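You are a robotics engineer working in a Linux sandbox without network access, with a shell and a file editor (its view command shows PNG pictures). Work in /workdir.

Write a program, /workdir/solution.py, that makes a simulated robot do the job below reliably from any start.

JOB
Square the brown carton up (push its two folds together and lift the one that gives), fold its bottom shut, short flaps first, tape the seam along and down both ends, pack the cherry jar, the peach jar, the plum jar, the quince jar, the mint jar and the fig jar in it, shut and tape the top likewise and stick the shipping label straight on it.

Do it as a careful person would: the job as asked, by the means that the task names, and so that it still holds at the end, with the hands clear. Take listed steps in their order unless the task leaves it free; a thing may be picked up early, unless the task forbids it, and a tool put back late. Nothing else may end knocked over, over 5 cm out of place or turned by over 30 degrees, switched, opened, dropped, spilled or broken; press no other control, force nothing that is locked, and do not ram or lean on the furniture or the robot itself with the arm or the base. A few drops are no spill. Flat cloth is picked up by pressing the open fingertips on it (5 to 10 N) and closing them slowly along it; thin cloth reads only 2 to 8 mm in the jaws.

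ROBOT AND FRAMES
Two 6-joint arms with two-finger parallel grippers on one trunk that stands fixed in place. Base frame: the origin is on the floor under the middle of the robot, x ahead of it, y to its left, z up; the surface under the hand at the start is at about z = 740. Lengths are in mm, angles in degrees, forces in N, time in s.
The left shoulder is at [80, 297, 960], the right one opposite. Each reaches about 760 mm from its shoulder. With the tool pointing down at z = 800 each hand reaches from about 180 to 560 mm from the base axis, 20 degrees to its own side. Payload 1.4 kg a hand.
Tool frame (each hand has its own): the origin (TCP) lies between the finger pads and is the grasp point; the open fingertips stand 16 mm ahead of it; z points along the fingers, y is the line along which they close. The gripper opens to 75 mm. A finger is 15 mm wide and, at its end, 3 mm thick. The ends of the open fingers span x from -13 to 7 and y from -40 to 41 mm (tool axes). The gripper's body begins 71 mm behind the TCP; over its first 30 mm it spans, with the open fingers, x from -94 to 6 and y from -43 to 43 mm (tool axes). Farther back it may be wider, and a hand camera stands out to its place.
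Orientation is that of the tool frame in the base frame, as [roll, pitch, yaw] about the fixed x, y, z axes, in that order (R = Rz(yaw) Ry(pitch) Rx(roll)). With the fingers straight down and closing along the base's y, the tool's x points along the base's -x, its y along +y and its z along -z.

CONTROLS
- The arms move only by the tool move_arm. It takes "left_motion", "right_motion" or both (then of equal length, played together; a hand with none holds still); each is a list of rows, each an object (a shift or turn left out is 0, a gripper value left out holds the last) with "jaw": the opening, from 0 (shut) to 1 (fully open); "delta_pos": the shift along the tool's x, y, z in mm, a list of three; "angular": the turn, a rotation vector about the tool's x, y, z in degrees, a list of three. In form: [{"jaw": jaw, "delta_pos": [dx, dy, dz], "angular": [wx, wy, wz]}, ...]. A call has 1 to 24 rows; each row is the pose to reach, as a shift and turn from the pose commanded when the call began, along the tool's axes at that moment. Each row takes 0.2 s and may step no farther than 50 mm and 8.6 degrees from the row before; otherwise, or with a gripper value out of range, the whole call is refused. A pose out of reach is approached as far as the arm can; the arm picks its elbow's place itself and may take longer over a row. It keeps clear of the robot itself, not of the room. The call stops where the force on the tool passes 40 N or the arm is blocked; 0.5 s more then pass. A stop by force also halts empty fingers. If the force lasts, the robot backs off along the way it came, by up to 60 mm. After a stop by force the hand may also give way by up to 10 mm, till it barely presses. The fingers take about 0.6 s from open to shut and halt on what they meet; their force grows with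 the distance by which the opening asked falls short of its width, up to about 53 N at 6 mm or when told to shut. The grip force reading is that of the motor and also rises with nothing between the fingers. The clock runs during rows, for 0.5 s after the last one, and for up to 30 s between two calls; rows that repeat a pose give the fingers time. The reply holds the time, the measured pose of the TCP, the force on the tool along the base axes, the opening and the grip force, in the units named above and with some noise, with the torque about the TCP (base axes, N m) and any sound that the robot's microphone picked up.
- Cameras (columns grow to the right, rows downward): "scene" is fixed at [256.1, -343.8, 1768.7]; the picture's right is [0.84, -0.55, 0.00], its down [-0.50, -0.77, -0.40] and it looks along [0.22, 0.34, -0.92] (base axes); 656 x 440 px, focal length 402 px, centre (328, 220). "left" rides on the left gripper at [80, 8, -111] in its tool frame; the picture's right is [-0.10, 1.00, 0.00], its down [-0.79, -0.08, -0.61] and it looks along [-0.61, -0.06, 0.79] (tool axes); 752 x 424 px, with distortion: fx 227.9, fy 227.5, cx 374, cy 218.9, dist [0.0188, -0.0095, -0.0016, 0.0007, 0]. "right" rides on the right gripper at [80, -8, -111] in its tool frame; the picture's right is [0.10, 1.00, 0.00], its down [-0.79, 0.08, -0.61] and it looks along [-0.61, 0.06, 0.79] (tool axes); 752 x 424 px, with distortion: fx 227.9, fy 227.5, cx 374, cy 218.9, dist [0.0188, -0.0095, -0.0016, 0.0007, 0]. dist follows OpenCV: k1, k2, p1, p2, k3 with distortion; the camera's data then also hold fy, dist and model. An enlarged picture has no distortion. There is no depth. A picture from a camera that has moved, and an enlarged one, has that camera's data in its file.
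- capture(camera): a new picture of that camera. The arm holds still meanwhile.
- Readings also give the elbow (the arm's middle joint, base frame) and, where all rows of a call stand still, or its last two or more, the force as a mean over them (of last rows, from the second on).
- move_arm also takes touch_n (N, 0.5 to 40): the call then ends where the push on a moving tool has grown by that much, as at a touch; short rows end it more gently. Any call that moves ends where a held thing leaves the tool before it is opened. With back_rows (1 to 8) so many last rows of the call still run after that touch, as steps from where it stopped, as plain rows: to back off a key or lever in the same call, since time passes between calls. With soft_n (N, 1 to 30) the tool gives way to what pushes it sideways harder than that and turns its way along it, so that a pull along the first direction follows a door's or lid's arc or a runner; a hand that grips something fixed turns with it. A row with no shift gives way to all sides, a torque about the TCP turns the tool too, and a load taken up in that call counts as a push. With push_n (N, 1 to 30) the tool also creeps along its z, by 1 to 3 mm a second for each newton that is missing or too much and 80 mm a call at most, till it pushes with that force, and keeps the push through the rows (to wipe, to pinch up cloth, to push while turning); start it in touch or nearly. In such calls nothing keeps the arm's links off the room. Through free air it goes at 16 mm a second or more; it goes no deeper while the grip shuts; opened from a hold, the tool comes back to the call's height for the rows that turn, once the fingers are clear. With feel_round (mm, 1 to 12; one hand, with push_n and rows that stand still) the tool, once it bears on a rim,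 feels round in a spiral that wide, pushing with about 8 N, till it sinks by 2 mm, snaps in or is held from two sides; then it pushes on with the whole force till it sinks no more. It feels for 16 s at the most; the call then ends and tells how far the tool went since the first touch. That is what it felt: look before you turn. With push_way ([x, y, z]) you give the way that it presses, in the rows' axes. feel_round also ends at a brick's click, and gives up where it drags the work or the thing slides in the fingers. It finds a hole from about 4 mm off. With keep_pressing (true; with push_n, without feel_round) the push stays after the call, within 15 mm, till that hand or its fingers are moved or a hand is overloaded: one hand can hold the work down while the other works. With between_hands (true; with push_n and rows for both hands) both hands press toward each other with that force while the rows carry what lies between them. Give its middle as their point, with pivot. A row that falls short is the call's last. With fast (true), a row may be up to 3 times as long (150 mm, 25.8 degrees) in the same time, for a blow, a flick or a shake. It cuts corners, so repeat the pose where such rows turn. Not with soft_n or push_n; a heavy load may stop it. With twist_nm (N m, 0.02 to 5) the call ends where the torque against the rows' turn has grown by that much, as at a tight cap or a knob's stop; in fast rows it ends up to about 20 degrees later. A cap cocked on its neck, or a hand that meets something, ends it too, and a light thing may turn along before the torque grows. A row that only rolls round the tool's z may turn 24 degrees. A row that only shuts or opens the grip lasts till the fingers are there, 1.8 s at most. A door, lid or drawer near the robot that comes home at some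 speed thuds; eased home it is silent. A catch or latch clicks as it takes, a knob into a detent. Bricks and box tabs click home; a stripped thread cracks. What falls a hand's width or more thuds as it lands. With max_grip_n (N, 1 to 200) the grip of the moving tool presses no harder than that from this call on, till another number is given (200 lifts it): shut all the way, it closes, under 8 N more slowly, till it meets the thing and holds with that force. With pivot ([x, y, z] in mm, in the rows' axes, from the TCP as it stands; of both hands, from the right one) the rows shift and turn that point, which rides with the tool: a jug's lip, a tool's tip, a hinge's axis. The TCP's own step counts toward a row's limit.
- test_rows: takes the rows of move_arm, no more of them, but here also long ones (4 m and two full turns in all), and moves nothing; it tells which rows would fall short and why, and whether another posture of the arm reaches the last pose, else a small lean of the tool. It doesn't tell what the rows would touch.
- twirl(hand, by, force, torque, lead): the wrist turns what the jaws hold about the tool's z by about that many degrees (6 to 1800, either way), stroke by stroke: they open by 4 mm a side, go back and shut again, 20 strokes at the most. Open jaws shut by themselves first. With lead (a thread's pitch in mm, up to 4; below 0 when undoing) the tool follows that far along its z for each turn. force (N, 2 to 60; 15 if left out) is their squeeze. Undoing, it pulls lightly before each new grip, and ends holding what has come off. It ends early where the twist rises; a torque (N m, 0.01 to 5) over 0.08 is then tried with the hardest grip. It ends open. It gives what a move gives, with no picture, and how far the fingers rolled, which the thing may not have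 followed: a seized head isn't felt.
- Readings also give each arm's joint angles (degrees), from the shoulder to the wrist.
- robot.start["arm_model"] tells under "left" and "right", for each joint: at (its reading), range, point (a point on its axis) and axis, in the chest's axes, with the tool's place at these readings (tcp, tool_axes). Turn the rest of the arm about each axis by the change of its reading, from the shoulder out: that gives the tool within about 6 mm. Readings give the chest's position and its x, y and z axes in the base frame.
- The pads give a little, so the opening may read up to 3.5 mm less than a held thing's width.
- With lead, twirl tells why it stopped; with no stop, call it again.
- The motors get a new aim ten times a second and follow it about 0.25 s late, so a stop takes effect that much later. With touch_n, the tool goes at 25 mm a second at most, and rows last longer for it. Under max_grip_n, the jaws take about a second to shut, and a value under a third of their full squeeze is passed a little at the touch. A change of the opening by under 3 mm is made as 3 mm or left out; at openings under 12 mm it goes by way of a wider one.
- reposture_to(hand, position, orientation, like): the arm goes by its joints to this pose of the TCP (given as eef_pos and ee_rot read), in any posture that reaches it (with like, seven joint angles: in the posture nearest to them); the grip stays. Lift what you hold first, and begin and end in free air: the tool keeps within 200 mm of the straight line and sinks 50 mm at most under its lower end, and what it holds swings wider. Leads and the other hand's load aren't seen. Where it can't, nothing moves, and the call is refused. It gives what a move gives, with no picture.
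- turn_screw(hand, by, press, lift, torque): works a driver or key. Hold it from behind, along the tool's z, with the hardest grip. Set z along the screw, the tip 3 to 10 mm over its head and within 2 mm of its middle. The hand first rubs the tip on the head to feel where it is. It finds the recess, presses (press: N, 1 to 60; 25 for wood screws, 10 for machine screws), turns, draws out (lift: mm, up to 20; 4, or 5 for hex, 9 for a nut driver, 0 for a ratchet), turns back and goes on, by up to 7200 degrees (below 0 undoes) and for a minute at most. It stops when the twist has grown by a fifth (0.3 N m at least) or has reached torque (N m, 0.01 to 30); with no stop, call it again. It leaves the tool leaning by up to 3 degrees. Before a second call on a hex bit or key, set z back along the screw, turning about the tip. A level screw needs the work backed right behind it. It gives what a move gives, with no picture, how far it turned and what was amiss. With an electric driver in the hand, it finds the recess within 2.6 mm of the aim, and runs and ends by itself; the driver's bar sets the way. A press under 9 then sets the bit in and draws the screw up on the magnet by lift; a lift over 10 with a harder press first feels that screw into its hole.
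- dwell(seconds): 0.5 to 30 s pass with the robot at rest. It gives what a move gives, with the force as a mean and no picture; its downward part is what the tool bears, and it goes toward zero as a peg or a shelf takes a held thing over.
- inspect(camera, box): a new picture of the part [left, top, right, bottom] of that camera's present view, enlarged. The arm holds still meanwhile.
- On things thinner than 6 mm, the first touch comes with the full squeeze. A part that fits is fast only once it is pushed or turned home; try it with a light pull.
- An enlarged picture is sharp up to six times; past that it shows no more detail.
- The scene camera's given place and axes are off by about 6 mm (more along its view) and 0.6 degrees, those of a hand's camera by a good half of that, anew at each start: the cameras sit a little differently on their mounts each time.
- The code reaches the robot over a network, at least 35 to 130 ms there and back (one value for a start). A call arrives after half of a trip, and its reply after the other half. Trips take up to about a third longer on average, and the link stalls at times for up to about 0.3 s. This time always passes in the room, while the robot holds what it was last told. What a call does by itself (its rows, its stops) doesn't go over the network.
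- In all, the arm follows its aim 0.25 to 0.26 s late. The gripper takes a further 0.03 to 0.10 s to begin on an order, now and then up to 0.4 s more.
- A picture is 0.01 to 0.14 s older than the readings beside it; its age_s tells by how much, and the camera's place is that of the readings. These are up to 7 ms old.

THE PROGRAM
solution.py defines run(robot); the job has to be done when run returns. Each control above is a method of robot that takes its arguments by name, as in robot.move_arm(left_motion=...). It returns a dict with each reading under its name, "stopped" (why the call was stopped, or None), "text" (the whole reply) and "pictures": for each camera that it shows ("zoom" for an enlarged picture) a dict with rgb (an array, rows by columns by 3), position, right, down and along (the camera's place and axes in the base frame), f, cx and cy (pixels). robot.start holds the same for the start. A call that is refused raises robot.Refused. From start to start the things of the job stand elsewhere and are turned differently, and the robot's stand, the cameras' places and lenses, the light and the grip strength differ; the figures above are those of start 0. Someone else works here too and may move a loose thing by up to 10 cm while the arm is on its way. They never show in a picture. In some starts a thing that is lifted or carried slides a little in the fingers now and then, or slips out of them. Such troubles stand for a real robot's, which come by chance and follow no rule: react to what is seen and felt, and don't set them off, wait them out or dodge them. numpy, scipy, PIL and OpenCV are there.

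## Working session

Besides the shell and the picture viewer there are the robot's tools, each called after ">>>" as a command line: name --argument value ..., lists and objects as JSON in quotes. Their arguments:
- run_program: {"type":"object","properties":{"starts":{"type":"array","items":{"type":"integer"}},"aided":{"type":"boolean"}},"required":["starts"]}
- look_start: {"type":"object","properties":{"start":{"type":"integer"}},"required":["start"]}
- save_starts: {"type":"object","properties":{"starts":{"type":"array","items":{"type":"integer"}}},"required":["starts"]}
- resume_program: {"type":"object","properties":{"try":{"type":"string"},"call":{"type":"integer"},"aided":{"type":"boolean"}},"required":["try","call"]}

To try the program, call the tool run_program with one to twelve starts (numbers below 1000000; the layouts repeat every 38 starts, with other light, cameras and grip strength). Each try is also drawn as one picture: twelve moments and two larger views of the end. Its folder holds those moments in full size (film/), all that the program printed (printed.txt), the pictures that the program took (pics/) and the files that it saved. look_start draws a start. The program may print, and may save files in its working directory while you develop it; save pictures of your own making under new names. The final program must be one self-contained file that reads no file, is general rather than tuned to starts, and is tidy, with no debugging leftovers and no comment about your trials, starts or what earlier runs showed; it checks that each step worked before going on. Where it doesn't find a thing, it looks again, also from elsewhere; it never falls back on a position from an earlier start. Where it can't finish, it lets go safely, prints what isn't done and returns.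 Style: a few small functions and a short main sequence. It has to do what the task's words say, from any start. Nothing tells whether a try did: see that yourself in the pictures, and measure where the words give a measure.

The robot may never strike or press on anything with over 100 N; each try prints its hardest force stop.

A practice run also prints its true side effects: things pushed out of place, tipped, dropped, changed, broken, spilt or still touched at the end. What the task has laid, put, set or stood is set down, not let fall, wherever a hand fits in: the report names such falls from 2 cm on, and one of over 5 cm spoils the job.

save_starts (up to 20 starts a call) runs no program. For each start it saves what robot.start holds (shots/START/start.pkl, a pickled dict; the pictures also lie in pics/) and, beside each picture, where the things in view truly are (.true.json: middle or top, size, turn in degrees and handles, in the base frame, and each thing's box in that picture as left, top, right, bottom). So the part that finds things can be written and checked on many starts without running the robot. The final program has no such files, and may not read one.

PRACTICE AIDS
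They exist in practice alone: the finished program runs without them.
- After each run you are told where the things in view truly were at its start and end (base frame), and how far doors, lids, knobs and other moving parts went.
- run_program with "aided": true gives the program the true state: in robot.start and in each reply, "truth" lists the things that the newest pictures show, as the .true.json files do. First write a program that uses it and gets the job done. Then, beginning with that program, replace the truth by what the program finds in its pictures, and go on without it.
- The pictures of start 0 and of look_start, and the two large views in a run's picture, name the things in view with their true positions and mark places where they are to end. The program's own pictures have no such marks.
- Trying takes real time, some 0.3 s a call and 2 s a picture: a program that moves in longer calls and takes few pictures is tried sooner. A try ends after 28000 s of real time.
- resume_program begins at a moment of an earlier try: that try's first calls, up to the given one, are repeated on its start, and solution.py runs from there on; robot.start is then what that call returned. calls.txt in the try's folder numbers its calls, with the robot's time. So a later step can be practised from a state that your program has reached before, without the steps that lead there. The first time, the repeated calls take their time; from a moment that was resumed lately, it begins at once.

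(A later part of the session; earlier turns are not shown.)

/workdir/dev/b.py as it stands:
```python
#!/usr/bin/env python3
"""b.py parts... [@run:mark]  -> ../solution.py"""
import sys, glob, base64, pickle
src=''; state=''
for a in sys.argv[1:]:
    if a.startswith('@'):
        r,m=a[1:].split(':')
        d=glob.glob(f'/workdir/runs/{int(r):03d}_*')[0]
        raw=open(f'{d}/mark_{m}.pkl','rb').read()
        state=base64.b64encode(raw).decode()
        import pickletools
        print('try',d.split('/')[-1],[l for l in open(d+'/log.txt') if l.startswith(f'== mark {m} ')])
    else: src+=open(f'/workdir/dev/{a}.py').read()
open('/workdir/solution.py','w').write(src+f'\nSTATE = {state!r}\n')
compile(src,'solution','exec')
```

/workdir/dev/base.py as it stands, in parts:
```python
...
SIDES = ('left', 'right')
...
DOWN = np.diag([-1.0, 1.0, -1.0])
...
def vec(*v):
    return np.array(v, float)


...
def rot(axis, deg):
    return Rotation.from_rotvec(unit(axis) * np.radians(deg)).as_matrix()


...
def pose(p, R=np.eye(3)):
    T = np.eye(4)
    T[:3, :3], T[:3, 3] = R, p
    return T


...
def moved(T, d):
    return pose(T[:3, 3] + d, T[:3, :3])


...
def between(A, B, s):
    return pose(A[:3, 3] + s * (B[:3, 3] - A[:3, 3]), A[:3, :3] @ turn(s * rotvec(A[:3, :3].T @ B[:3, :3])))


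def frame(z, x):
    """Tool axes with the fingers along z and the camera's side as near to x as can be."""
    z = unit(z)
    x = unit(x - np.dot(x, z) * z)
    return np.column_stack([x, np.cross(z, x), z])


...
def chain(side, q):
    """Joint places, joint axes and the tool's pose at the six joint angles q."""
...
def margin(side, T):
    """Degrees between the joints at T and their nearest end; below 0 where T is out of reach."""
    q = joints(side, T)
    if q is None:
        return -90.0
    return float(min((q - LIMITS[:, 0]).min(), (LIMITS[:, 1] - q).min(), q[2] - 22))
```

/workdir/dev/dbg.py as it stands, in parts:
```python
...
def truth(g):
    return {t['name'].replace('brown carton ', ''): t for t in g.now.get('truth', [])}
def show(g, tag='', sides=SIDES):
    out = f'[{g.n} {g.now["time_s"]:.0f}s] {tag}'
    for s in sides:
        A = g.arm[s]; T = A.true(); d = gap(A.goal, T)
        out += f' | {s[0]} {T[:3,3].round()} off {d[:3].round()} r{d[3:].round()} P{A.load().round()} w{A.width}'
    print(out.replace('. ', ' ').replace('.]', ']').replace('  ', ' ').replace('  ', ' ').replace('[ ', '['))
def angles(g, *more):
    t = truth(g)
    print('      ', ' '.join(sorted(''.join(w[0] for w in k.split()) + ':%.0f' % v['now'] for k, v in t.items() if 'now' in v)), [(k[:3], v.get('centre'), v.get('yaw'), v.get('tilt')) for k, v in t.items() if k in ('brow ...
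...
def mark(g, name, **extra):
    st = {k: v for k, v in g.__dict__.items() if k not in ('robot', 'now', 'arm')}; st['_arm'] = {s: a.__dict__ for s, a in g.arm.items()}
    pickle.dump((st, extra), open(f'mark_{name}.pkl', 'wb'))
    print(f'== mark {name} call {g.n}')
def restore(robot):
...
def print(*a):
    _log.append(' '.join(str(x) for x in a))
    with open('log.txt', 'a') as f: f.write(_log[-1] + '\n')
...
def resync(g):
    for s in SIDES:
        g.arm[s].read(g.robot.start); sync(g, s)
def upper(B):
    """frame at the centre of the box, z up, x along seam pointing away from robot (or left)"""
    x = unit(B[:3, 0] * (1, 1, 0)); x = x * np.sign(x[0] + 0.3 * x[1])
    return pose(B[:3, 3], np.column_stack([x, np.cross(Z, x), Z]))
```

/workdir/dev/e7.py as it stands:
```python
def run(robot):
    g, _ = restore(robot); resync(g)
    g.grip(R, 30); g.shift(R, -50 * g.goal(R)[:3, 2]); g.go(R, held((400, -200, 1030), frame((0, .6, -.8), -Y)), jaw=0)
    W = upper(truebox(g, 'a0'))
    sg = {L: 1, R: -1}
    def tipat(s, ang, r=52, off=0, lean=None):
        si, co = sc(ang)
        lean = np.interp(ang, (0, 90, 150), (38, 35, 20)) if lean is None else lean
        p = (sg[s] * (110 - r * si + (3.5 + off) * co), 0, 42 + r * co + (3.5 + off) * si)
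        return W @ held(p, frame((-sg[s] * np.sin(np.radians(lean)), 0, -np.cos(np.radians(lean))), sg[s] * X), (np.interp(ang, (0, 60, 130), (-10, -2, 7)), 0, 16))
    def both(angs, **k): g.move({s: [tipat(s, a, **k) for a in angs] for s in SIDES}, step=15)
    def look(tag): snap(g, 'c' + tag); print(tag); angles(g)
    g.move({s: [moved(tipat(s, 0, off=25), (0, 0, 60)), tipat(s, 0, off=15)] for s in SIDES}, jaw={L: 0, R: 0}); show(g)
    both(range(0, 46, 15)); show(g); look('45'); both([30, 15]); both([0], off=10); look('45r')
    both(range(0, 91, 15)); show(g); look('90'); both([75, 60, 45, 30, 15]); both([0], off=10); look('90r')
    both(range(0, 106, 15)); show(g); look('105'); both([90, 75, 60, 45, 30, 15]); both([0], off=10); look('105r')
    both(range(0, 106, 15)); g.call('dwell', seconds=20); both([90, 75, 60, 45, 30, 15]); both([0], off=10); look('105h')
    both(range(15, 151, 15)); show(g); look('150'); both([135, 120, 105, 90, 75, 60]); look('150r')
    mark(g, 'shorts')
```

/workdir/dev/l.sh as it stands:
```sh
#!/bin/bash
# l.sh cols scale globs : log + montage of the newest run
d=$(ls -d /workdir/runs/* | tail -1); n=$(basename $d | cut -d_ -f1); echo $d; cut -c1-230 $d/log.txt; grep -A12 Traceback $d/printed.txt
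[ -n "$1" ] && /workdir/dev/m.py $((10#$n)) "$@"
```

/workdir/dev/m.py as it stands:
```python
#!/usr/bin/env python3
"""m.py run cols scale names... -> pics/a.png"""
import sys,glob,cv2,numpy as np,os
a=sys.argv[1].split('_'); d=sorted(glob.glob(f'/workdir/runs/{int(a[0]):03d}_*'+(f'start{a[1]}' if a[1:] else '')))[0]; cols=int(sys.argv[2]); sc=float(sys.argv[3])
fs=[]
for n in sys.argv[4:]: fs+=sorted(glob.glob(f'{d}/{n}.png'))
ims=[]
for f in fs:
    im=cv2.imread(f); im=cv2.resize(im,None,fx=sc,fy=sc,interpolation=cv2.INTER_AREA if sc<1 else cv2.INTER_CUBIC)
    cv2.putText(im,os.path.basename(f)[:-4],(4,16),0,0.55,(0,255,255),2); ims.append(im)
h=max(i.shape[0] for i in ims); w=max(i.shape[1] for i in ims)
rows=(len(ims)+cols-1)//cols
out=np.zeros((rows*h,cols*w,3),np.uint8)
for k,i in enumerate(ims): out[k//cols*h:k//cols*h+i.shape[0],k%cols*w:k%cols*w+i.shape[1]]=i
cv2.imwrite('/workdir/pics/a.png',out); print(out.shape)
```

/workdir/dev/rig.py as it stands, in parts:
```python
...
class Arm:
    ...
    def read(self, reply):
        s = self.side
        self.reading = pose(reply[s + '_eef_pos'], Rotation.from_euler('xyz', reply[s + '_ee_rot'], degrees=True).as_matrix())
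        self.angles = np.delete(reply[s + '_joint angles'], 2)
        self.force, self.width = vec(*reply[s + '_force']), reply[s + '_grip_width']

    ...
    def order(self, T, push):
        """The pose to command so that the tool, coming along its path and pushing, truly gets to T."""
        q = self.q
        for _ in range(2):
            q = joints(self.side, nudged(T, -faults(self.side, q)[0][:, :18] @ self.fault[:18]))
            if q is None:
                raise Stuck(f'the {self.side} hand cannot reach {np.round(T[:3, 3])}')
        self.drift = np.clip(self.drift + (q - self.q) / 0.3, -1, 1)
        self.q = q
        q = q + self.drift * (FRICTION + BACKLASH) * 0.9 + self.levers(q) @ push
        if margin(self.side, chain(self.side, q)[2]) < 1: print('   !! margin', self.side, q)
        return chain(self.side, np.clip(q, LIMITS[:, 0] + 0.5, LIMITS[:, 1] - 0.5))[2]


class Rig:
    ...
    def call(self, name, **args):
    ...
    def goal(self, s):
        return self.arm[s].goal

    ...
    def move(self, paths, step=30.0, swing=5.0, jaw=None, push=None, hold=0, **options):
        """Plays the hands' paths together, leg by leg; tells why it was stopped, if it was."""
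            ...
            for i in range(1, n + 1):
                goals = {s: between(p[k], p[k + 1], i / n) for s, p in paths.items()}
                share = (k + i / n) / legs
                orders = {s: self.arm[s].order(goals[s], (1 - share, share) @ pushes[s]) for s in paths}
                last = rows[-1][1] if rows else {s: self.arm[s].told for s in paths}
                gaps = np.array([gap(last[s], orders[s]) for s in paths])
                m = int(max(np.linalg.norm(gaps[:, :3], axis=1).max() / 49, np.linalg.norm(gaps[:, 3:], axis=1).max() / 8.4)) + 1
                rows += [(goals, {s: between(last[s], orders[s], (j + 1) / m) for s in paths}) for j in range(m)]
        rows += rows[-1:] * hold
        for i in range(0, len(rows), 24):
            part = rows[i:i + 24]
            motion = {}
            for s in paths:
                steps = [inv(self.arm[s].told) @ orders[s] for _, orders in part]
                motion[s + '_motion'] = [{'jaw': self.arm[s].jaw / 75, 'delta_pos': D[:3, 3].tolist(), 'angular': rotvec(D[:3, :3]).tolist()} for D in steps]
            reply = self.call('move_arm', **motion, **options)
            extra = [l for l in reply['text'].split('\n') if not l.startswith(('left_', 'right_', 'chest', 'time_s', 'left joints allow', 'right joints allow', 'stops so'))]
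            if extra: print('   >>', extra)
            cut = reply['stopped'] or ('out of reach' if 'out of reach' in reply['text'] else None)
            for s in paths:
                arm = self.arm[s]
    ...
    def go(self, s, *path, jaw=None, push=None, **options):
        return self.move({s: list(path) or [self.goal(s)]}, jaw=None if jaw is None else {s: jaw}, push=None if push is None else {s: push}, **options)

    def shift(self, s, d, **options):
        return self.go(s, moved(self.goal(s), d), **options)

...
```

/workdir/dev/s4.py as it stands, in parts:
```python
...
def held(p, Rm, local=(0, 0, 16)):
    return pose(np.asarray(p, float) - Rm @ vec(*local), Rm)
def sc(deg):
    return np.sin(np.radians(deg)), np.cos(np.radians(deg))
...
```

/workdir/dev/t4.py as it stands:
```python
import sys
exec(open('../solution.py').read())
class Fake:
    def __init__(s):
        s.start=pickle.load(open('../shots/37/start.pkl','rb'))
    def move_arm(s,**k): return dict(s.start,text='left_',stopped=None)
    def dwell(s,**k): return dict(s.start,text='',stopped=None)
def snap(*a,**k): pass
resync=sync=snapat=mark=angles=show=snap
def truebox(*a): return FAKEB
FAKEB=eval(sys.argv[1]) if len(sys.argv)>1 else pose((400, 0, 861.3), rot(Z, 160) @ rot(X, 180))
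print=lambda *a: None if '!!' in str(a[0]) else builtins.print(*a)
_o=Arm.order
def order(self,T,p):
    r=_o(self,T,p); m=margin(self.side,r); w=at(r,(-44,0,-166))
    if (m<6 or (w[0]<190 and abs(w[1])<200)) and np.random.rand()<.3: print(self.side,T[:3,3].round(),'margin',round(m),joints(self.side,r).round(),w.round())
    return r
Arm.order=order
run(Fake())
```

View /workdir/pics/a.png

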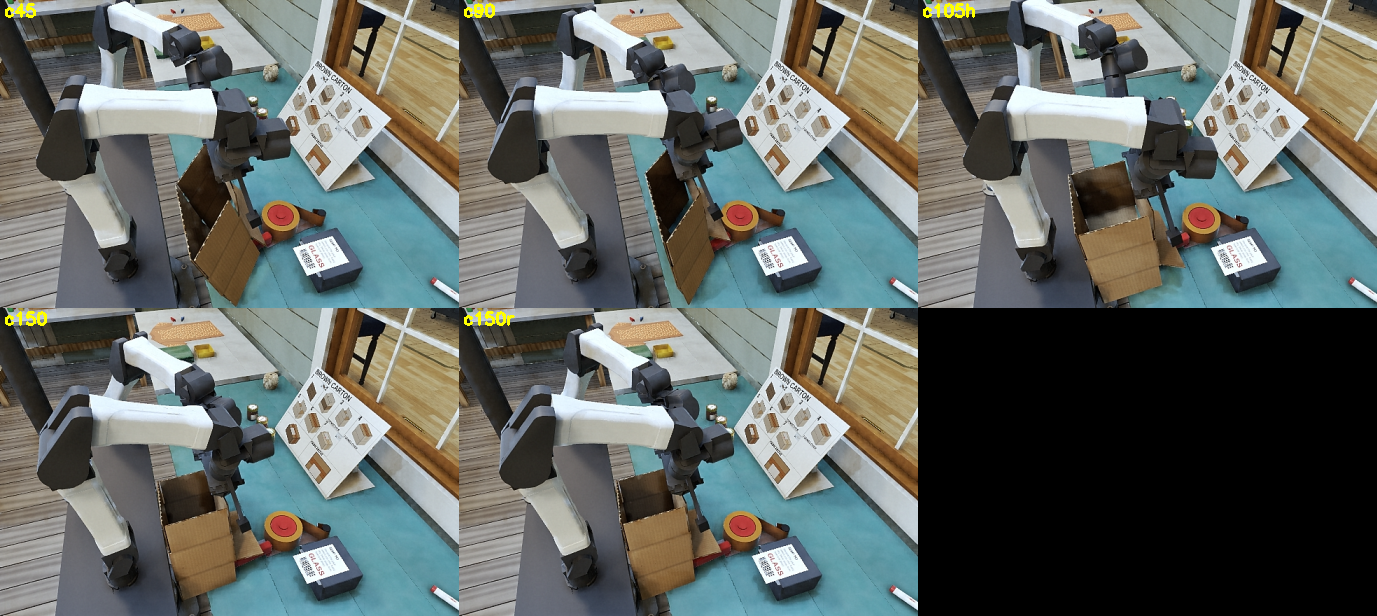

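```bash
cd /workdir/dev; python3 - <<'EOF'
s=open('rig.py').read()
s=s.replace("        if margin(self.side, chain(self.side, q)[2]) < 1: print('   !! margin', self.side, q)\n","        self.tight = min(getattr(self, 'tight', (99,)), (margin(self.side, chain(self.side, q)[2]), str(q)))\n")
s=s.replace("        rows += rows[-1:] * hold\n","        rows += rows[-1:] * hold\n        for s in paths:\n            if self.arm[s].tight[0] < 1: print('   !! margin', s, self.arm[s].tight[1])\n            self.arm[s].tight = (99,)\n")
open('rig.py','w').write(s)
s=open('e7.py').read()
s=s.replace("g.shift(R, -50 * g.goal(R)[:3, 2]); g.go(R, held((400, -200, 1030), frame((0, .6, -.8), -Y)), jaw=0)","g.shift(R, -50 * g.goal(R)[:3, 2] + 45 * Z); g.go(R, held((400, -170, 1020), frame((.3, .6, -.8), -Y)))")
open('e7.py','w').write(s)
EOF
./b.py base rig calv dbg s4 e7 @25:stand
```

```text
try 025_start37 ['== mark stand call 49\n']
```

>>> resume_program --try "025_start37" --call 43 --aided true

```text
start 37: the program ran to its end; ended at 120 s after 31 calls; force stops 0; side effects: none; picture: runs/028_start37/film.png
truly, at the start (base frame, mm): brown carton middle [440.0, 110.0, 742.0], turned -90.0 degrees; cherry jar middle [634.0, 268.0, 770.0], turned 34.0 degrees; brown carton inside top [400.0, 110.0, 818.0], turned -90.0 degrees; peach jar middle [479.0, 336.0, 770.0], turned -90.0 degrees; plum jar middle [425.0, 478.0, 770.0], turned -170.0 degrees; quince jar middle [345.0, 316.0, 770.0], turned 68.0 degrees; mint jar middle [628.0, 180.0, 770.0], turned 109.0 degrees; fig jar middle [629.0, 368.0, 770.0], turned 34.0 degrees; shipping label middle [525.0, -390.0, 815.0], turned -90.0 degrees; brown carton back bottom flap middle [356.0,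 -40.0, 751.0], turned to 0.0 degrees (shut 90.0, open 0.0); brown carton right bottom flap middle [360.0, -75.0, 744.0], turned to -0.0 degrees (shut 90.0, open 0.0); brown carton left bottom flap middle [360.0, 145.0, 748.0], turned to 0.0 degrees (shut 90.0, open 0.0); brown carton front bottom flap middle [356.0, 110.0, 742.0], turned to 0.0 degrees (shut 90.0, open 0.0); brown carton back wall middle [440.0, -40.0, 751.0], turned to 178.0 degrees (shut 90.0, open 0.0); brown carton right wall middle [440.0, -75.0, 744.0], turned to 2.0 degrees (shut 90.0, open 0.0); brown carton left wall middle [440.0, 145.0, 748.0], turned to 2.0 degrees (shut 90.0, open 0.0)
truly, at the end (base frame, mm): brown carton middle [319.0, -11.0, 861.0], turned -87.0 degrees; cherry jar middle [634.0, 268.0, 770.0], turned 34.0 degrees; peach jar middle [479.0, 336.0, 770.0], turned -90.0 degrees; plum jar middle [425.0, 478.0, 770.0], turned -170.0 degrees; quince jar middle [345.0, 316.0, 770.0], turned 68.0 degrees; mint jar middle [628.0, 180.0, 770.0], turned 109.0 degrees; fig jar middle [629.0, 368.0, 770.0], turned 34.0 degrees; shipping label middle [525.0, -390.0, 815.0], turned -90.0 degrees; brown carton left bottom flap middle [390.0, 66.0, 916.0], turned to 70.0 degrees (shut 90.0, open 0.0); brown carton right bottom flap middle [401.0, -86.0, 916.0], turned to 70.2 degrees (shut 90.0, open 0.0); brown carton left wall middle [390.0, 102.0, 861.0], turned to 87.5 degrees (shut 90.0, open 0.0); brown carton right wall middle [402.0, -122.0, 861.0], turned to 87.5 degrees (shut 90.0, open 0.0); brown carton front bottom flap middle [319.0, -11.0, 945.0], turned to -0.2 degrees (shut 90.0, open 0.0); brown carton back bottom flap middle [473.0, -9.0, 945.0], turned to -1.3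 degrees (shut 90.0, open 0.0); brown carton back wall middle [473.0, -9.0, 861.0], turned to 92.5 degrees (shut 90.0, open 0.0); brown carton right top flap middle [402.0, -122.0, 782.0], turned to -0.0 degrees (shut 90.0, open 0.0)
truly, parts that move: brown carton back bottom flap turns from 90 (shut) to 0 (open) degrees: 0 at the start, -1.3 to 0 on the way, -1.3 at the end; brown carton right bottom flap turns from 90 (shut) to 0 (open) degrees: -0 at the start, -0 to 136.6 on the way, 70.2 at the end; brown carton left bottom flap turns from 90 (shut) to 0 (open) degrees: 0 at the start, 0 to 135.4 on the way, 70 at the end; brown carton front bottom flap turns from 90 (shut) to 0 (open) degrees: 0 at the start, -0.2 to 0.3 on the way, -0.2 at the end; brown carton back wall turns from 90 (shut) to 0 (open) degrees: 178 at the start, 92.4 to 178 on the way, 92.5 at the end; brown carton right wall turns from 90 (shut) to 0 (open) degrees: 2 at the start, 2 to 87.6 on the way, 87.5 at the end; brown carton left wall turns from 90 (shut) to 0 (open) degrees: 2 at the start, 2 to 87.6 on the way, 87.5 at the end; brown carton back top flap turns from 90 (shut) to 0 (open) degrees: -0.1 at the start, -0.1 to -0 on the way, -0 at the end
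```

```bash
cd /workdir/dev; ./l.sh 3 0.7 c45 c90 c105h c150 c150r
```

```text
/workdir/runs/028_start37
sync left [0. 0. 0. 0. 0. 0.]
sync right [0.1 0.  0.7 0.1 0.1 0.1]
       bbf:-1 bw:93 fbf:0 lbf:-0 lw:87 rbf:-0 rw:87 [('bro', [312.0, -12.0, 861.0], -87.0, 90)]
       box [389.3 -11.5 861. ] x [ -4. 100.  -0.] z [   0.    0. -100.]
[56 75s] | l [382 134 960] off [-2 -1 -2] r[0 0 0] P[1 0 -1] w0.0 | r [391 -157 961] off [-4 1 -0] r[1 1 -0] P[1 0 0] w0.0
[57 77s] | l [383 92 948] off [-3 15 -5] r[4 1 2] P[2 -6 -2] w0.0 | r [392 -114 948] off [-1 -14 -5] r[-4 0 -1] P[1 6 -4] w0.0
45
       bbf:-1 bw:93 fbf:0 lbf:34 ltf:0 lw:87 rbf:33 rw:87 [('bro', [313.0, -10.0, 861.0], -87.0, 90)]
45r
       bbf:-1 fbf:0 lbf:14 ltf:0 lw:87 rbf:13 rw:87 [('bro', [316.0, -11.0, 861.0], -87.0, 90)]
[62 81s] | l [387 63 918] off [0 9 -2] r[2 0 1] P[2 -5 -6] w0.0 | r [392 -86 920] off [0 -9 -1] r[-3 -0 -1] P[2 5 -7] w0.0
90
       bbf:-1 bw:93 fbf:-0 lbf:91 ltf:0 lw:87 rbf:87 rw:87 [('bro', [316.0, -11.0, 861.0], -87.0, 90)]
90r
       bbf:-1 fbf:-0 lbf:45 ltf:0 lw:87 rbf:43 rtf:-0 rw:87 [('bro', [316.0, -11.0, 861.0], -87.0, 90)]
[67 86s] | l [386 56 911] off [-1 3 2] r[1 0 0] P[0 -1 -5] w0.0 | r [390 -78 909] off [-1 -2 1] r[-1 1 -1] P[2 2 -3] w0.0
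105
       bbf:-1 bw:93 fbf:-0 lbf:102 ltf:0 lw:87 rbf:101 rw:87 [('bro', [316.0, -11.0, 861.0], -87.0, 90)]
105r
       bbf:-1 fbf:-0 lbf:51 ltf:0 lw:87 rbf:51 rw:87 [('bro', [317.0, -11.0, 861.0], -87.0, 90)]
105h
       bbf:-1 fbf:-0 lbf:62 ltf:0 lw:88 rbf:59 rw:88 [('bro', [318.0, -12.0, 861.0], -87.0, 90)]
[77 118s] | l [387 57 880] off [0 -12 3] r[-2 -1 -1] P[0 4 -1] w0.0 | r [396 -83 877] off [3 8 0] r[2 0 -0] P[0 -4 -1] w0.0
150
       bw:92 fbf:-0 lbf:135 ltf:0 lw:88 rbf:137 rtf:-0 rw:88 [('bro', [319.0, -11.0, 861.0], -87.0, 90)]
150r
       bbf:-1 bw:92 fbf:-0 lbf:70 lw:88 rbf:70 rtf:-0 rw:88 [('bro', [319.0, -11.0, 861.0], -87.0, 90)]
== mark shorts call 80
(616, 1377, 3)
```

View /workdir/pics/a.png

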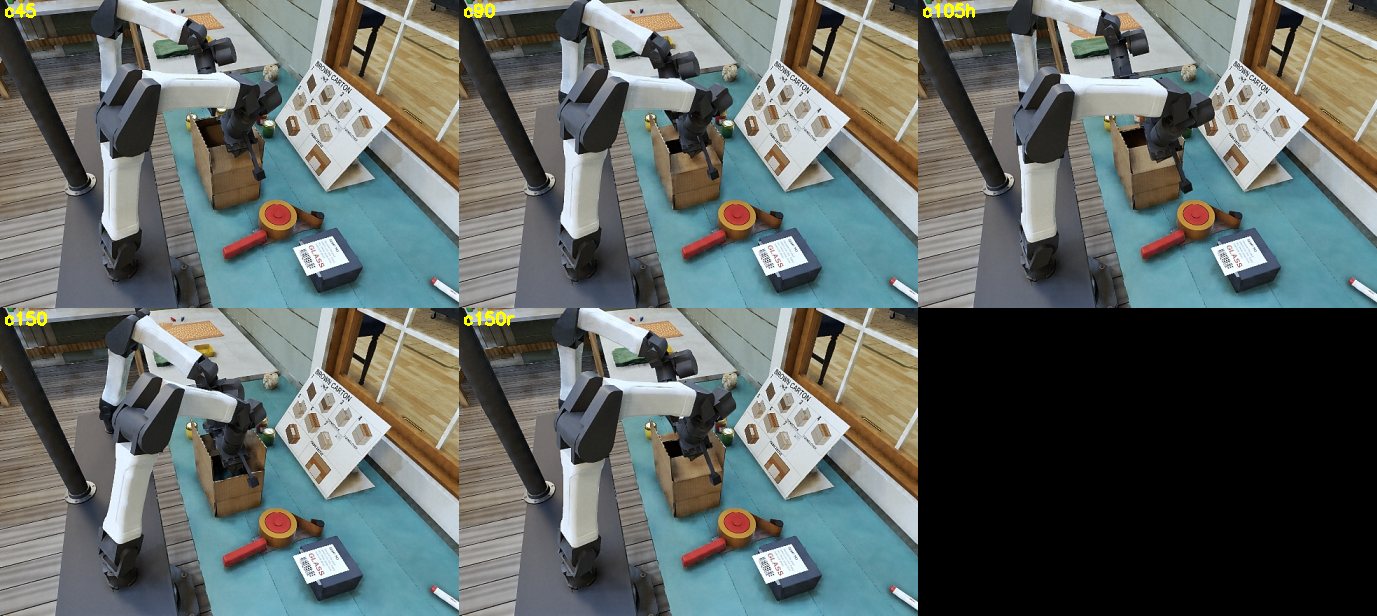

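```bash
cd /workdir/dev
cat >> s4.py <<'EOF'

SG = {L: 1, R: -1}
def ready(s): return held((330, 190 * SG[s], 1040), frame((.55, -.25 * SG[s], -.8), -X))
def carry(g, W, W2, axis_side):
    """pinch the long flap on the given side of W and take the box to W2"""
    def grip(up): return held((0, 76.5 * axis_side, 121 - 30 + up), frame((np.sin(np.radians(35)) * -axis_side * 0 + .45, 0, -.9), -X), (0, 0, 0))
    G = lambda up: held((0, -76.5, 88 + up), frame((.6, 0, -.8), -X), (0, 0, 0))
    g.go(R, W @ G(70), jaw=40); g.go(R, W @ G(0), step=15); g.grip(R, 0); show(g, 'pinch')
    g.go(R, *[moved(between(W, W2, s), (0, 0, 4)) @ G(0) for s in np.linspace(0, 1, 8)], W2 @ G(0), step=15)
    g.grip(R, 30); g.shift(R, (0, 0, 65))
def longs(g, W, u=-30):
    def tipat(s, ang, off=0, r=48):
        si, co = sc(ang)
        p = (u, SG[s] * (75 - r * si + (3.5 + off) * co), 46 + r * co + (3.5 + off) * si)
        if s == L:
            return W @ held(p, rot(X, -np.interp(ang, (0, 90), (35, 28))) @ rot(Y, -12) @ DOWN, (0, 0, 16))
        return W @ held(p, rot(X, np.interp(ang, (0, 90), (38, 52))) @ frame(-Z, -Y), (np.interp(ang, (0, 60, 130), (-10, -2, 7)), 0, 16))
    def both(angs, F=0, **k):
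        si, co = sc(angs[-1])
        g.move({s: [tipat(s, a, **k) for a in angs] for s in SIDES}, step=10, push={s: W[:3, :3] @ vec(0, -SG[s] * co, -si) * F for s in SIDES})
    g.move({s: [moved(tipat(s, 0, off=25), (0, 0, 60)), tipat(s, 0, off=15)] for s in SIDES}, jaw={L: 0, R: 0}); show(g)
    both([0])
    for a in (15, 30, 45, 60, 75, 90):
        both([a - 7, a], 7); show(g, a); snap(g, f'f{a}'); angles(g)
    mark(g, 'longs')
    def straddle(t, jaw, v): return W @ held((u, v, 49.5), rot(X, -t) @ rot(Y, -12) @ DOWN, (0, jaw / 2, 16))
    g.go(L, straddle(20, 0, 27))
EOF
cat > e8.py <<'EOF'
def run(robot):
    g, _ = restore(robot)
    g.move({s: [moved(g.goal(s), (0, 30 * SG[s], 50)), ready(s)] for s in SIDES})
    for k, (p, a) in enumerate((((400, -270, 900), 37), ((500, -250, 860), 37), ((380, -330, 840), 0))):
        g.go(R, held(p, rot(Y, a - 37 - 15) @ DOWN), jaw=75); snap(g, f'gun{k}', R)
    g.go(R, ready(R))
    W = upper(truebox(g, 'a0')); print(truth(g)['left bottom flap'], truth(g)['back bottom flap'])
    carry(g, W, pose((390, -20, 861.3), rot(Z, -20)), -1)
    W = upper(truebox(g, 'a1')); mark(g, 'turned', W=W)
    longs(g, W)
EOF
./b.py base rig calv dbg s4 e8 @28:shorts; python3 t4.py "pose((388.8,-11.8,861.5),np.column_stack([Y,X,-Z]))" 2>&1 | tail -20
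```

```text
try 028_start37 ['== mark shorts call 80\n']
Traceback (most recent call last):
  File "/workdir/dev/t4.py", line 19, in <module>
    run(Fake())
    ~~~^^^^^^^^
  File "<string>", line 413, in run
KeyError: 'left bottom flap'
```

```bash
cd /workdir/dev; sed -i "s/^def snap(\*a,\*\*k): pass/def snap(*a,**k): pass\nimport collections\ndef truth(g): return collections.defaultdict(dict)/" t4.py; python3 t4.py "pose((388.8,-11.8,861.5),np.column_stack([Y,X,-Z]))" 2>&1 | head -8;  python3 t4.py  2>&1 | tail -8
```

```text
{} {}
right [ 390.  -83. 1016.] margin 0 [ 44.  28.  62.  88. 127.  95.] [ 344.  -30. 1180.]
right [ 399.  -80. 1016.] margin 1 [ 43.  37.  48.  87. 124. 106.] [ 373.  -11. 1180.]
right [ 408.  -77. 1017.] margin 1 [ 42.  51.  23.  87. 122. 116.] [ 409.   11. 1181.]
Traceback (most recent call last):
  File "/workdir/dev/t4.py", line 21, in <module>
    run(Fake())
    ~~~^^^^^^^^
{} {}
```

>>> resume_program --try "028_start37" --call 80 --aided true

```text
refused: call: 1 to 74 in that try
```

```bash
cd /workdir/dev; ./l.sh 3 0.7 f15 f45 f90 gun0 gun1 gun2
```

```text
/workdir/runs/028_start37
sync left [0. 0. 0. 0. 0. 0.]
sync right [0.1 0.  0.7 0.1 0.1 0.1]
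       bbf:-1 bw:93 fbf:0 lbf:-0 lw:87 rbf:-0 rw:87 [('bro', [312.0, -12.0, 861.0], -87.0, 90)]
       box [389.3 -11.5 861. ] x [ -4. 100.  -0.] z [   0.    0. -100.]
[56 75s] | l [382 134 960] off [-2 -1 -2] r[0 0 0] P[1 0 -1] w0.0 | r [391 -157 961] off [-4 1 -0] r[1 1 -0] P[1 0 0] w0.0
[57 77s] | l [383 92 948] off [-3 15 -5] r[4 1 2] P[2 -6 -2] w0.0 | r [392 -114 948] off [-1 -14 -5] r[-4 0 -1] P[1 6 -4] w0.0
45
       bbf:-1 bw:93 fbf:0 lbf:34 ltf:0 lw:87 rbf:33 rw:87 [('bro', [313.0, -10.0, 861.0], -87.0, 90)]
45r
       bbf:-1 fbf:0 lbf:14 ltf:0 lw:87 rbf:13 rw:87 [('bro', [316.0, -11.0, 861.0], -87.0, 90)]
[62 81s] | l [387 63 918] off [0 9 -2] r[2 0 1] P[2 -5 -6] w0.0 | r [392 -86 920] off [0 -9 -1] r[-3 -0 -1] P[2 5 -7] w0.0
90
       bbf:-1 bw:93 fbf:-0 lbf:91 ltf:0 lw:87 rbf:87 rw:87 [('bro', [316.0, -11.0, 861.0], -87.0, 90)]
90r
       bbf:-1 fbf:-0 lbf:45 ltf:0 lw:87 rbf:43 rtf:-0 rw:87 [('bro', [316.0, -11.0, 861.0], -87.0, 90)]
[67 86s] | l [386 56 911] off [-1 3 2] r[1 0 0] P[0 -1 -5] w0.0 | r [390 -78 909] off [-1 -2 1] r[-1 1 -1] P[2 2 -3] w0.0
105
       bbf:-1 bw:93 fbf:-0 lbf:102 ltf:0 lw:87 rbf:101 rw:87 [('bro', [316.0, -11.0, 861.0], -87.0, 90)]
105r
       bbf:-1 fbf:-0 lbf:51 ltf:0 lw:87 rbf:51 rw:87 [('bro', [317.0, -11.0, 861.0], -87.0, 90)]
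105h
       bbf:-1 fbf:-0 lbf:62 ltf:0 lw:88 rbf:59 rw:88 [('bro', [318.0, -12.0, 861.0], -87.0, 90)]
[77 118s] | l [387 57 880] off [0 -12 3] r[-2 -1 -1] P[0 4 -1] w0.0 | r [396 -83 877] off [3 8 0] r[2 0 -0] P[0 -4 -1] w0.0
150
       bw:92 fbf:-0 lbf:135 ltf:0 lw:88 rbf:137 rtf:-0 rw:88 [('bro', [319.0, -11.0, 861.0], -87.0, 90)]
150r
       bbf:-1 bw:92 fbf:-0 lbf:70 lw:88 rbf:70 rtf:-0 rw:88 [('bro', [319.0, -11.0, 861.0], -87.0, 90)]
== mark shorts call 80Traceback (most recent call last):
  File "/workdir/dev/m.py", line 11, in <module>
    h=max(i.shape[0] for i in ims); w=max(i.shape[1] for i in ims)
ValueError: max() iterable argument is empty
```

View /workdir/pics/a.png

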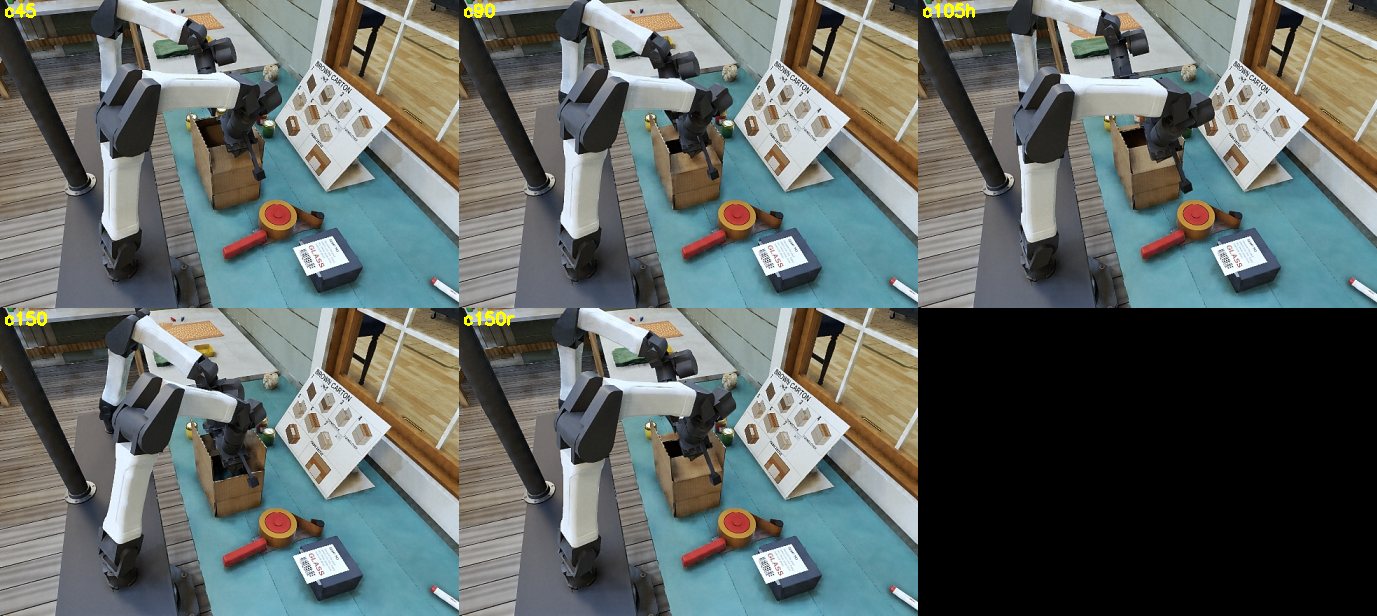

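```bash
cd /workdir/dev; sed -i 's/    g, _ = restore(robot)/    g, _ = restore(robot); g.n = 74/' e8.py; ./b.py base rig calv dbg s4 e8 @28:shorts
cat > l.sh <<'EOF'
#!/bin/bash
# l.sh cols scale globs : log + montage of the newest run
d=$(ls -d /workdir/runs/* | tail -1); n=$(basename $d | cut -d_ -f1); echo $d
if [ "$(cat /tmp/lastrun 2>/dev/null)" == "$d" ]; then echo "no new run"; python3 -c "
import cv2,numpy as np; cv2.imwrite('/workdir/pics/a.png',np.zeros((20,20,3),np.uint8))"; exit; fi
echo $d > /tmp/lastrun; cut -c1-230 $d/log.txt; grep -A12 Traceback $d/printed.txt
[ -n "$1" ] && /workdir/dev/m.py $((10#$n)) "$@"
EOF
```

```text
try 028_start37 ['== mark shorts call 80\n']
```

>>> resume_program --try "028_start37" --call 74 --aided true

```text
start 37: the program ran to its end; ended at 166 s after 32 calls; force stops 2, the hardest at 50 N; side effects: post carton back is still touched; post carton back bottom is still touched; post carton front bottom is still touched; picture: runs/029_start37/film.png
truly, at the start (base frame, mm): brown carton middle [440.0, 110.0, 742.0], turned -90.0 degrees; cherry jar middle [634.0, 268.0, 770.0], turned 34.0 degrees; brown carton inside top [400.0, 110.0, 818.0], turned -90.0 degrees; peach jar middle [479.0, 336.0, 770.0], turned -90.0 degrees; plum jar middle [425.0, 478.0, 770.0], turned -170.0 degrees; quince jar middle [345.0, 316.0, 770.0], turned 68.0 degrees; mint jar middle [628.0, 180.0, 770.0], turned 109.0 degrees; fig jar middle [629.0, 368.0, 770.0], turned 34.0 degrees; shipping label middle [525.0, -390.0, 815.0], turned -90.0 degrees; brown carton back bottom flap middle [356.0, -40.0, 751.0], turned to 0.0 degrees (shut 90.0, open 0.0); brown carton right bottom flap middle [360.0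, -75.0, 744.0], turned to -0.0 degrees (shut 90.0, open 0.0); brown carton left bottom flap middle [360.0, 145.0, 748.0], turned to 0.0 degrees (shut 90.0, open 0.0); brown carton front bottom flap middle [356.0, 110.0, 742.0], turned to 0.0 degrees (shut 90.0, open 0.0); brown carton back wall middle [440.0, -40.0, 751.0], turned to 178.0 degrees (shut 90.0, open 0.0); brown carton right wall middle [440.0, -75.0, 744.0], turned to 2.0 degrees (shut 90.0, open 0.0); brown carton left wall middle [440.0, 145.0, 748.0], turned to 2.0 degrees (shut 90.0, open 0.0)
truly, at the end (base frame, mm): brown carton middle [420.0, 64.0, 861.0], turned 160.0 degrees; cherry jar middle [634.0, 268.0, 770.0], turned 34.0 degrees; peach jar middle [479.0, 336.0, 770.0], turned -90.0 degrees; plum jar middle [425.0, 478.0, 770.0], turned -170.0 degrees; quince jar middle [345.0, 316.0, 770.0], turned 68.0 degrees; mint jar middle [628.0, 180.0, 770.0], turned 109.0 degrees; fig jar middle [629.0, 368.0, 770.0], turned 34.0 degrees; shipping label middle [525.0, -390.0, 815.0], turned -90.0 degrees; brown carton front bottom flap middle [418.0, 59.0, 945.0], turned to 8.0 degrees (shut 90.0, open 0.0); brown carton back bottom flap middle [367.0, -78.0, 945.0], turned to 4.7 degrees (shut 90.0, open 0.0); brown carton back wall middle [366.0, -80.0, 861.0], turned to 90.1 degrees (shut 90.0, open 0.0); brown carton right bottom flap middle [322.0, 18.0, 916.0], turned to 70.4 degrees (shut 90.0, open 0.0); brown carton right wall middle [288.0, 31.0, 861.0], turned to 89.9 degrees (shut 90.0, open 0.0); brown carton left bottom flap middle [464.0, -35.0, 916.0], turned to 70.1 degrees (shut 90.0, open 0.0); brown carton back top flap middle [365.0, -84.0, 778.0], turned to -5.5 degrees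 (shut 90.0, open 0.0); brown carton front top flap middle [418.0, 60.0, 778.0], turned to 5.5 degrees (shut 90.0, open 0.0)
truly, parts that move: brown carton back bottom flap turns from 90 (shut) to 0 (open) degrees: 0 at the start, -1.3 to 8 on the way, 4.7 at the end; brown carton right bottom flap turns from 90 (shut) to 0 (open) degrees: -0 at the start, -0 to 136.6 on the way, 70.4 at the end; brown carton left bottom flap turns from 90 (shut) to 0 (open) degrees: 0 at the start, 0 to 135.4 on the way, 70.1 at the end; brown carton front bottom flap turns from 90 (shut) to 0 (open) degrees: 0 at the start, -0.2 to 8 on the way, 8 at the end; brown carton back wall turns from 90 (shut) to 0 (open) degrees: 178 at the start, 90.1 to 178 on the way, 90.1 at the end; brown carton right wall turns from 90 (shut) to 0 (open) degrees: 2 at the start, 2 to 89.9 on the way, 89.9 at the end; brown carton left wall turns from 90 (shut) to 0 (open) degrees: 2 at the start, 2 to 87.6 on the way, 87.3 at the end; brown carton back top flap turns from 90 (shut) to 0 (open) degrees: -0.1 at the start, -15.2 to 3.4 on the way, -5.5 at the end
```

```bash
cd /workdir/dev; ./l.sh 3 0.7 f15 f45 f90 gun0 gun1 gun2
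```

```text
/workdir/runs/029_start37
       bbf:-1 fbf:-0 lbf:70 lw:88 rbf:70 rtf:-0 rw:88 [('bro', [319.0, -11.0, 861.0], -87.0, 90)]
       box [396.1  -9.8 861.1] x [ -4. 100.  -0.] z [   0.   -0. -100.]
{'name': 'brown carton left bottom flap', 'centre': [390.0, 66.0, 916.0], 'handles': [[414.0, 38.0, 926.0]], 'moves': 'turns', 'axis': [1.0, 0.01, 0.0], 'pivot': [390.0, 102.0, 903.0], 'now': 70.0, 'shut_open': [90.0, 0.0]} {'name
[86 141s] pinch | l [319 196 1053] off [-2 2 0] r[0 1 1] P[1 -0 -2] w0.0 | r [472 -0 950] off [-0 6 1] r[1 -0 1] P[0 -0 1] w2.5
       bbf:-0 btf:1 bw:93 fbf:-0 lbf:70 lw:87 rbf:70 rw:87 [('bro', [418.0, 57.0, 861.0], 160.0, 90)]
       box [387.7 -14.2 861.1] x [ 93. -36.  -0.] z [  -0.   -0. -100.]
== mark turned call 91
[92 156s] | l [389 93 970] off [-4 -1 2] r[-0 1 0] P[2 -1 -1] w0.0 | r [318 -110 960] off [-2 -3 -1] r[-1 1 -1] P[4 5 -7] w0.0
[94 158s] 15 | l [385 71 966] off [2 4 -1] r[1 -0 0] P[-2 -9 -5] w0.0 | r [325 -86 957] off [-5 -6 -4] r[-2 2 -1] P[4 12 -4] w0.0
       bbf:8 btf:1 bw:90 fbf:8 ftf:-0 lbf:70 rbf:70 rw:90 [('bro', [416.0, 56.0, 861.0], 159.0, 90)]
[96 159s] 30 | l [385 69 960] off [6 12 -4] r[3 -1 1] P[-3 -14 -9] w0.0 | r [317 -86 943] off [-18 -18 -15] r[-5 5 -1] P[7 16 -7] w0.0
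       bbf:8 btf:2 bw:90 fbf:8 ftf:-1 lbf:70 rbf:70 rw:90 [('bro', [416.0, 54.0, 861.0], 159.0, 90)]
[98 161s] 45 | l [385 66 951] off [10 20 -6] r[6 -3 1] P[-4 -16 -10] w0.0 | r [310 -87 927] off [-29 -30 -25] r[-8 8 -2] P[8 18 -7] w0.0
       bbf:8 btf:3 bw:90 fbf:8 ftf:-2 lbf:70 rbf:70 rw:90 [('bro', [415.0, 53.0, 861.0], 159.0, 90)]
[100 162s] 60 | l [387 70 935] off [15 32 -12] r[9 -5 1] P[-5 -18 -11] w0.0 | r [310 -84 915] off [-32 -36 -29] r[-9 9 -3] P[10 22 -13] w0.0
       bbf:8 btf:0 bw:90 fbf:8 ftf:1 lbf:70 rbf:70 rw:90 [('bro', [417.0, 57.0, 861.0], 159.0, 90)]
[102 163s] 75 | l [391 78 920] off [20 46 -17] r[13 -6 1] P[-6 -21 -13] w0.0 | r [316 -76 907] off [-29 -34 -27] r[-9 8 -3] P[10 25 -19] w0.0
       bbf:6 btf:-7 bw:90 fbf:5 ftf:8 lbf:70 rbf:70 rw:90 [('bro', [420.0, 66.0, 861.0], 159.0, 90)]
   >> ['stopped in row 2 (left hand): the force on the tool passed its limit at 44 N (the readings are from after the stop); the commanded pose is now the measured one']
[104 164s] 90 | l [396 88 918] off [0 0 0] r[0 0 0] P[0 0 0] w0.0 | r [323 -68 908] off [0 0 0] r[0 0 0] P[-0 -0 0] w0.0
       bbf:2 btf:-15 bw:90 fbf:8 ftf:16 lbf:70 rbf:70 rw:90 [('bro', [424.0, 76.0, 859.0], 159.0, 90)]
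== mark longs call 105
   >> ['stopped in row 3 (right hand): the force on the tool passed its limit at 50 N (the readings are from after the stop); the commanded pose is now the measured one']
(616, 1578, 3)
```

View /workdir/pics/a.png

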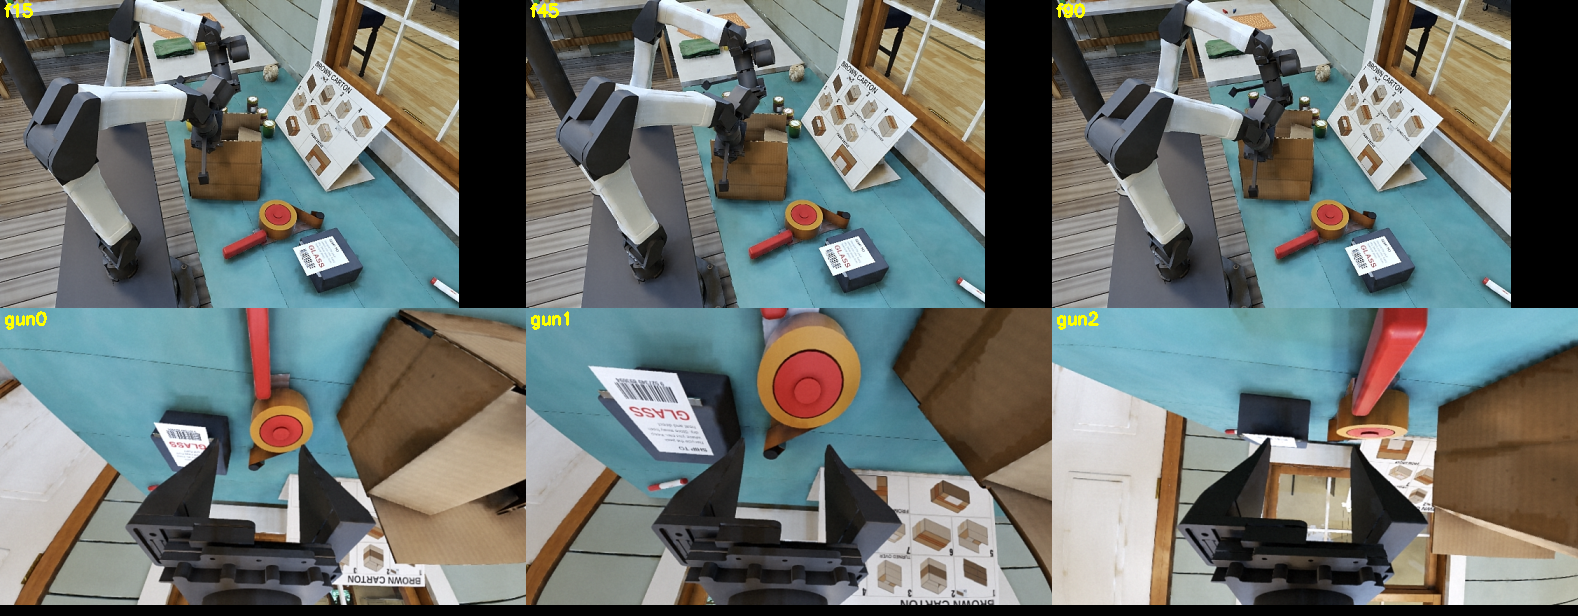

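```bash
cd /workdir/dev
python3 - <<'EOF'
s=open('e7.py').read()
a=s.index("    g.grip(R, 30)"); b=s.index("    W = upper")
s=s[:a]+s[b:]
s=s.replace("resync(g)","g.n = 74")
a=s.index("    g.move({s: [moved(tipat")
s=s[:a]+"""    for t in (10, 20, 30, 60, 120):
        both(range(75, 151, 15))
        for _ in range(max(1, t // 30)): g.call('dwell', seconds=min(t, 30))
        both([135, 120, 105, 90, 75, 60]); look(f'h{t}')
        if t == 60: mark(g, 'h60')
    g.call('dwell', seconds=30); look('later')
    mark(g, 'shorts')
"""
open('e7b.py','w').write(s)
EOF
./b.py base rig calv dbg s4 e7b @28:shorts
```

```text
try 028_start37 ['== mark shorts call 80\n']
```

>>> resume_program --try "028_start37" --call 74 --aided true

```text
start 37: the program ran to its end; ended at 415 s after 27 calls; force stops 0; side effects: none; picture: runs/030_start37/film.png
truly, at the start (base frame, mm): brown carton middle [440.0, 110.0, 742.0], turned -90.0 degrees; cherry jar middle [634.0, 268.0, 770.0], turned 34.0 degrees; brown carton inside top [400.0, 110.0, 818.0], turned -90.0 degrees; peach jar middle [479.0, 336.0, 770.0], turned -90.0 degrees; plum jar middle [425.0, 478.0, 770.0], turned -170.0 degrees; quince jar middle [345.0, 316.0, 770.0], turned 68.0 degrees; mint jar middle [628.0, 180.0, 770.0], turned 109.0 degrees; fig jar middle [629.0, 368.0, 770.0], turned 34.0 degrees; shipping label middle [525.0, -390.0, 815.0], turned -90.0 degrees; brown carton back bottom flap middle [356.0, -40.0, 751.0], turned to 0.0 degrees (shut 90.0, open 0.0); brown carton right bottom flap middle [360.0, -75.0, 744.0], turned to -0.0 degrees (shut 90.0, open 0.0); brown carton left bottom flap middle [360.0, 145.0, 748.0], turned to 0.0 degrees (shut 90.0, open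 0.0); brown carton front bottom flap middle [356.0, 110.0, 742.0], turned to 0.0 degrees (shut 90.0, open 0.0); brown carton back wall middle [440.0, -40.0, 751.0], turned to 178.0 degrees (shut 90.0, open 0.0); brown carton right wall middle [440.0, -75.0, 744.0], turned to 2.0 degrees (shut 90.0, open 0.0); brown carton left wall middle [440.0, 145.0, 748.0], turned to 2.0 degrees (shut 90.0, open 0.0)
truly, at the end (base frame, mm): brown carton middle [321.0, -10.0, 861.0], turned -87.0 degrees; cherry jar middle [634.0, 268.0, 770.0], turned 34.0 degrees; brown carton inside top [397.0, -6.0, 901.0], turned -87.0 degrees; plum jar middle [425.0, 478.0, 770.0], turned -170.0 degrees; quince jar middle [345.0, 316.0, 770.0], turned 68.0 degrees; mint jar middle [628.0, 180.0, 770.0], turned 109.0 degrees; shipping label middle [525.0, -390.0, 815.0], turned -90.0 degrees; brown carton left bottom flap middle [391.0, 65.0, 907.0], turned to 84.7 degrees (shut 90.0, open 0.0); brown carton right bottom flap middle [403.0, -82.0, 907.0], turned to 84.1 degrees (shut 90.0, open 0.0); brown carton left wall middle [391.0, 103.0, 861.0], turned to 87.4 degrees (shut 90.0, open 0.0); brown carton right wall middle [404.0, -120.0, 861.0], turned to 87.4 degrees (shut 90.0, open 0.0); brown carton front bottom flap middle [320.0, -10.0, 945.0], turned to -0.2 degrees (shut 90.0, open 0.0); brown carton back bottom flap middle [475.0, -7.0, 945.0], turned to -1.2 degrees (shut 90.0, open 0.0); brown carton back wall middle [474.0, -7.0, 861.0], turned to 92.6 degrees (shut 90.0, open 0.0); brown carton left top flap middle [391.0, 103.0, 782.0], turned to 0.0 degrees (shut 90.0, open 0.0); brown carton right top flap middle [404.0, -120.0, 782.0], turned to -0.0 degrees (shut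 90.0, open 0.0)
truly, parts that move: brown carton back bottom flap turns from 90 (shut) to 0 (open) degrees: 0 at the start, -1.3 to 0 on the way, -1.2 at the end; brown carton right bottom flap turns from 90 (shut) to 0 (open) degrees: -0 at the start, -0 to 138.9 on the way, 84.1 at the end; brown carton left bottom flap turns from 90 (shut) to 0 (open) degrees: 0 at the start, 0 to 139.8 on the way, 84.7 at the end; brown carton front bottom flap turns from 90 (shut) to 0 (open) degrees: 0 at the start, -0.2 to 0 on the way, -0.2 at the end; brown carton back wall turns from 90 (shut) to 0 (open) degrees: 178 at the start, 92.5 to 178 on the way, 92.6 at the end; brown carton right wall turns from 90 (shut) to 0 (open) degrees: 2 at the start, 2 to 87.5 on the way, 87.4 at the end; brown carton left wall turns from 90 (shut) to 0 (open) degrees: 2 at the start, 2 to 87.5 on the way, 87.4 at the end; brown carton right top flap turns from 90 (shut) to 0 (open) degrees: -0 at the start, -0 to -0 on the way, -0 at the end
```

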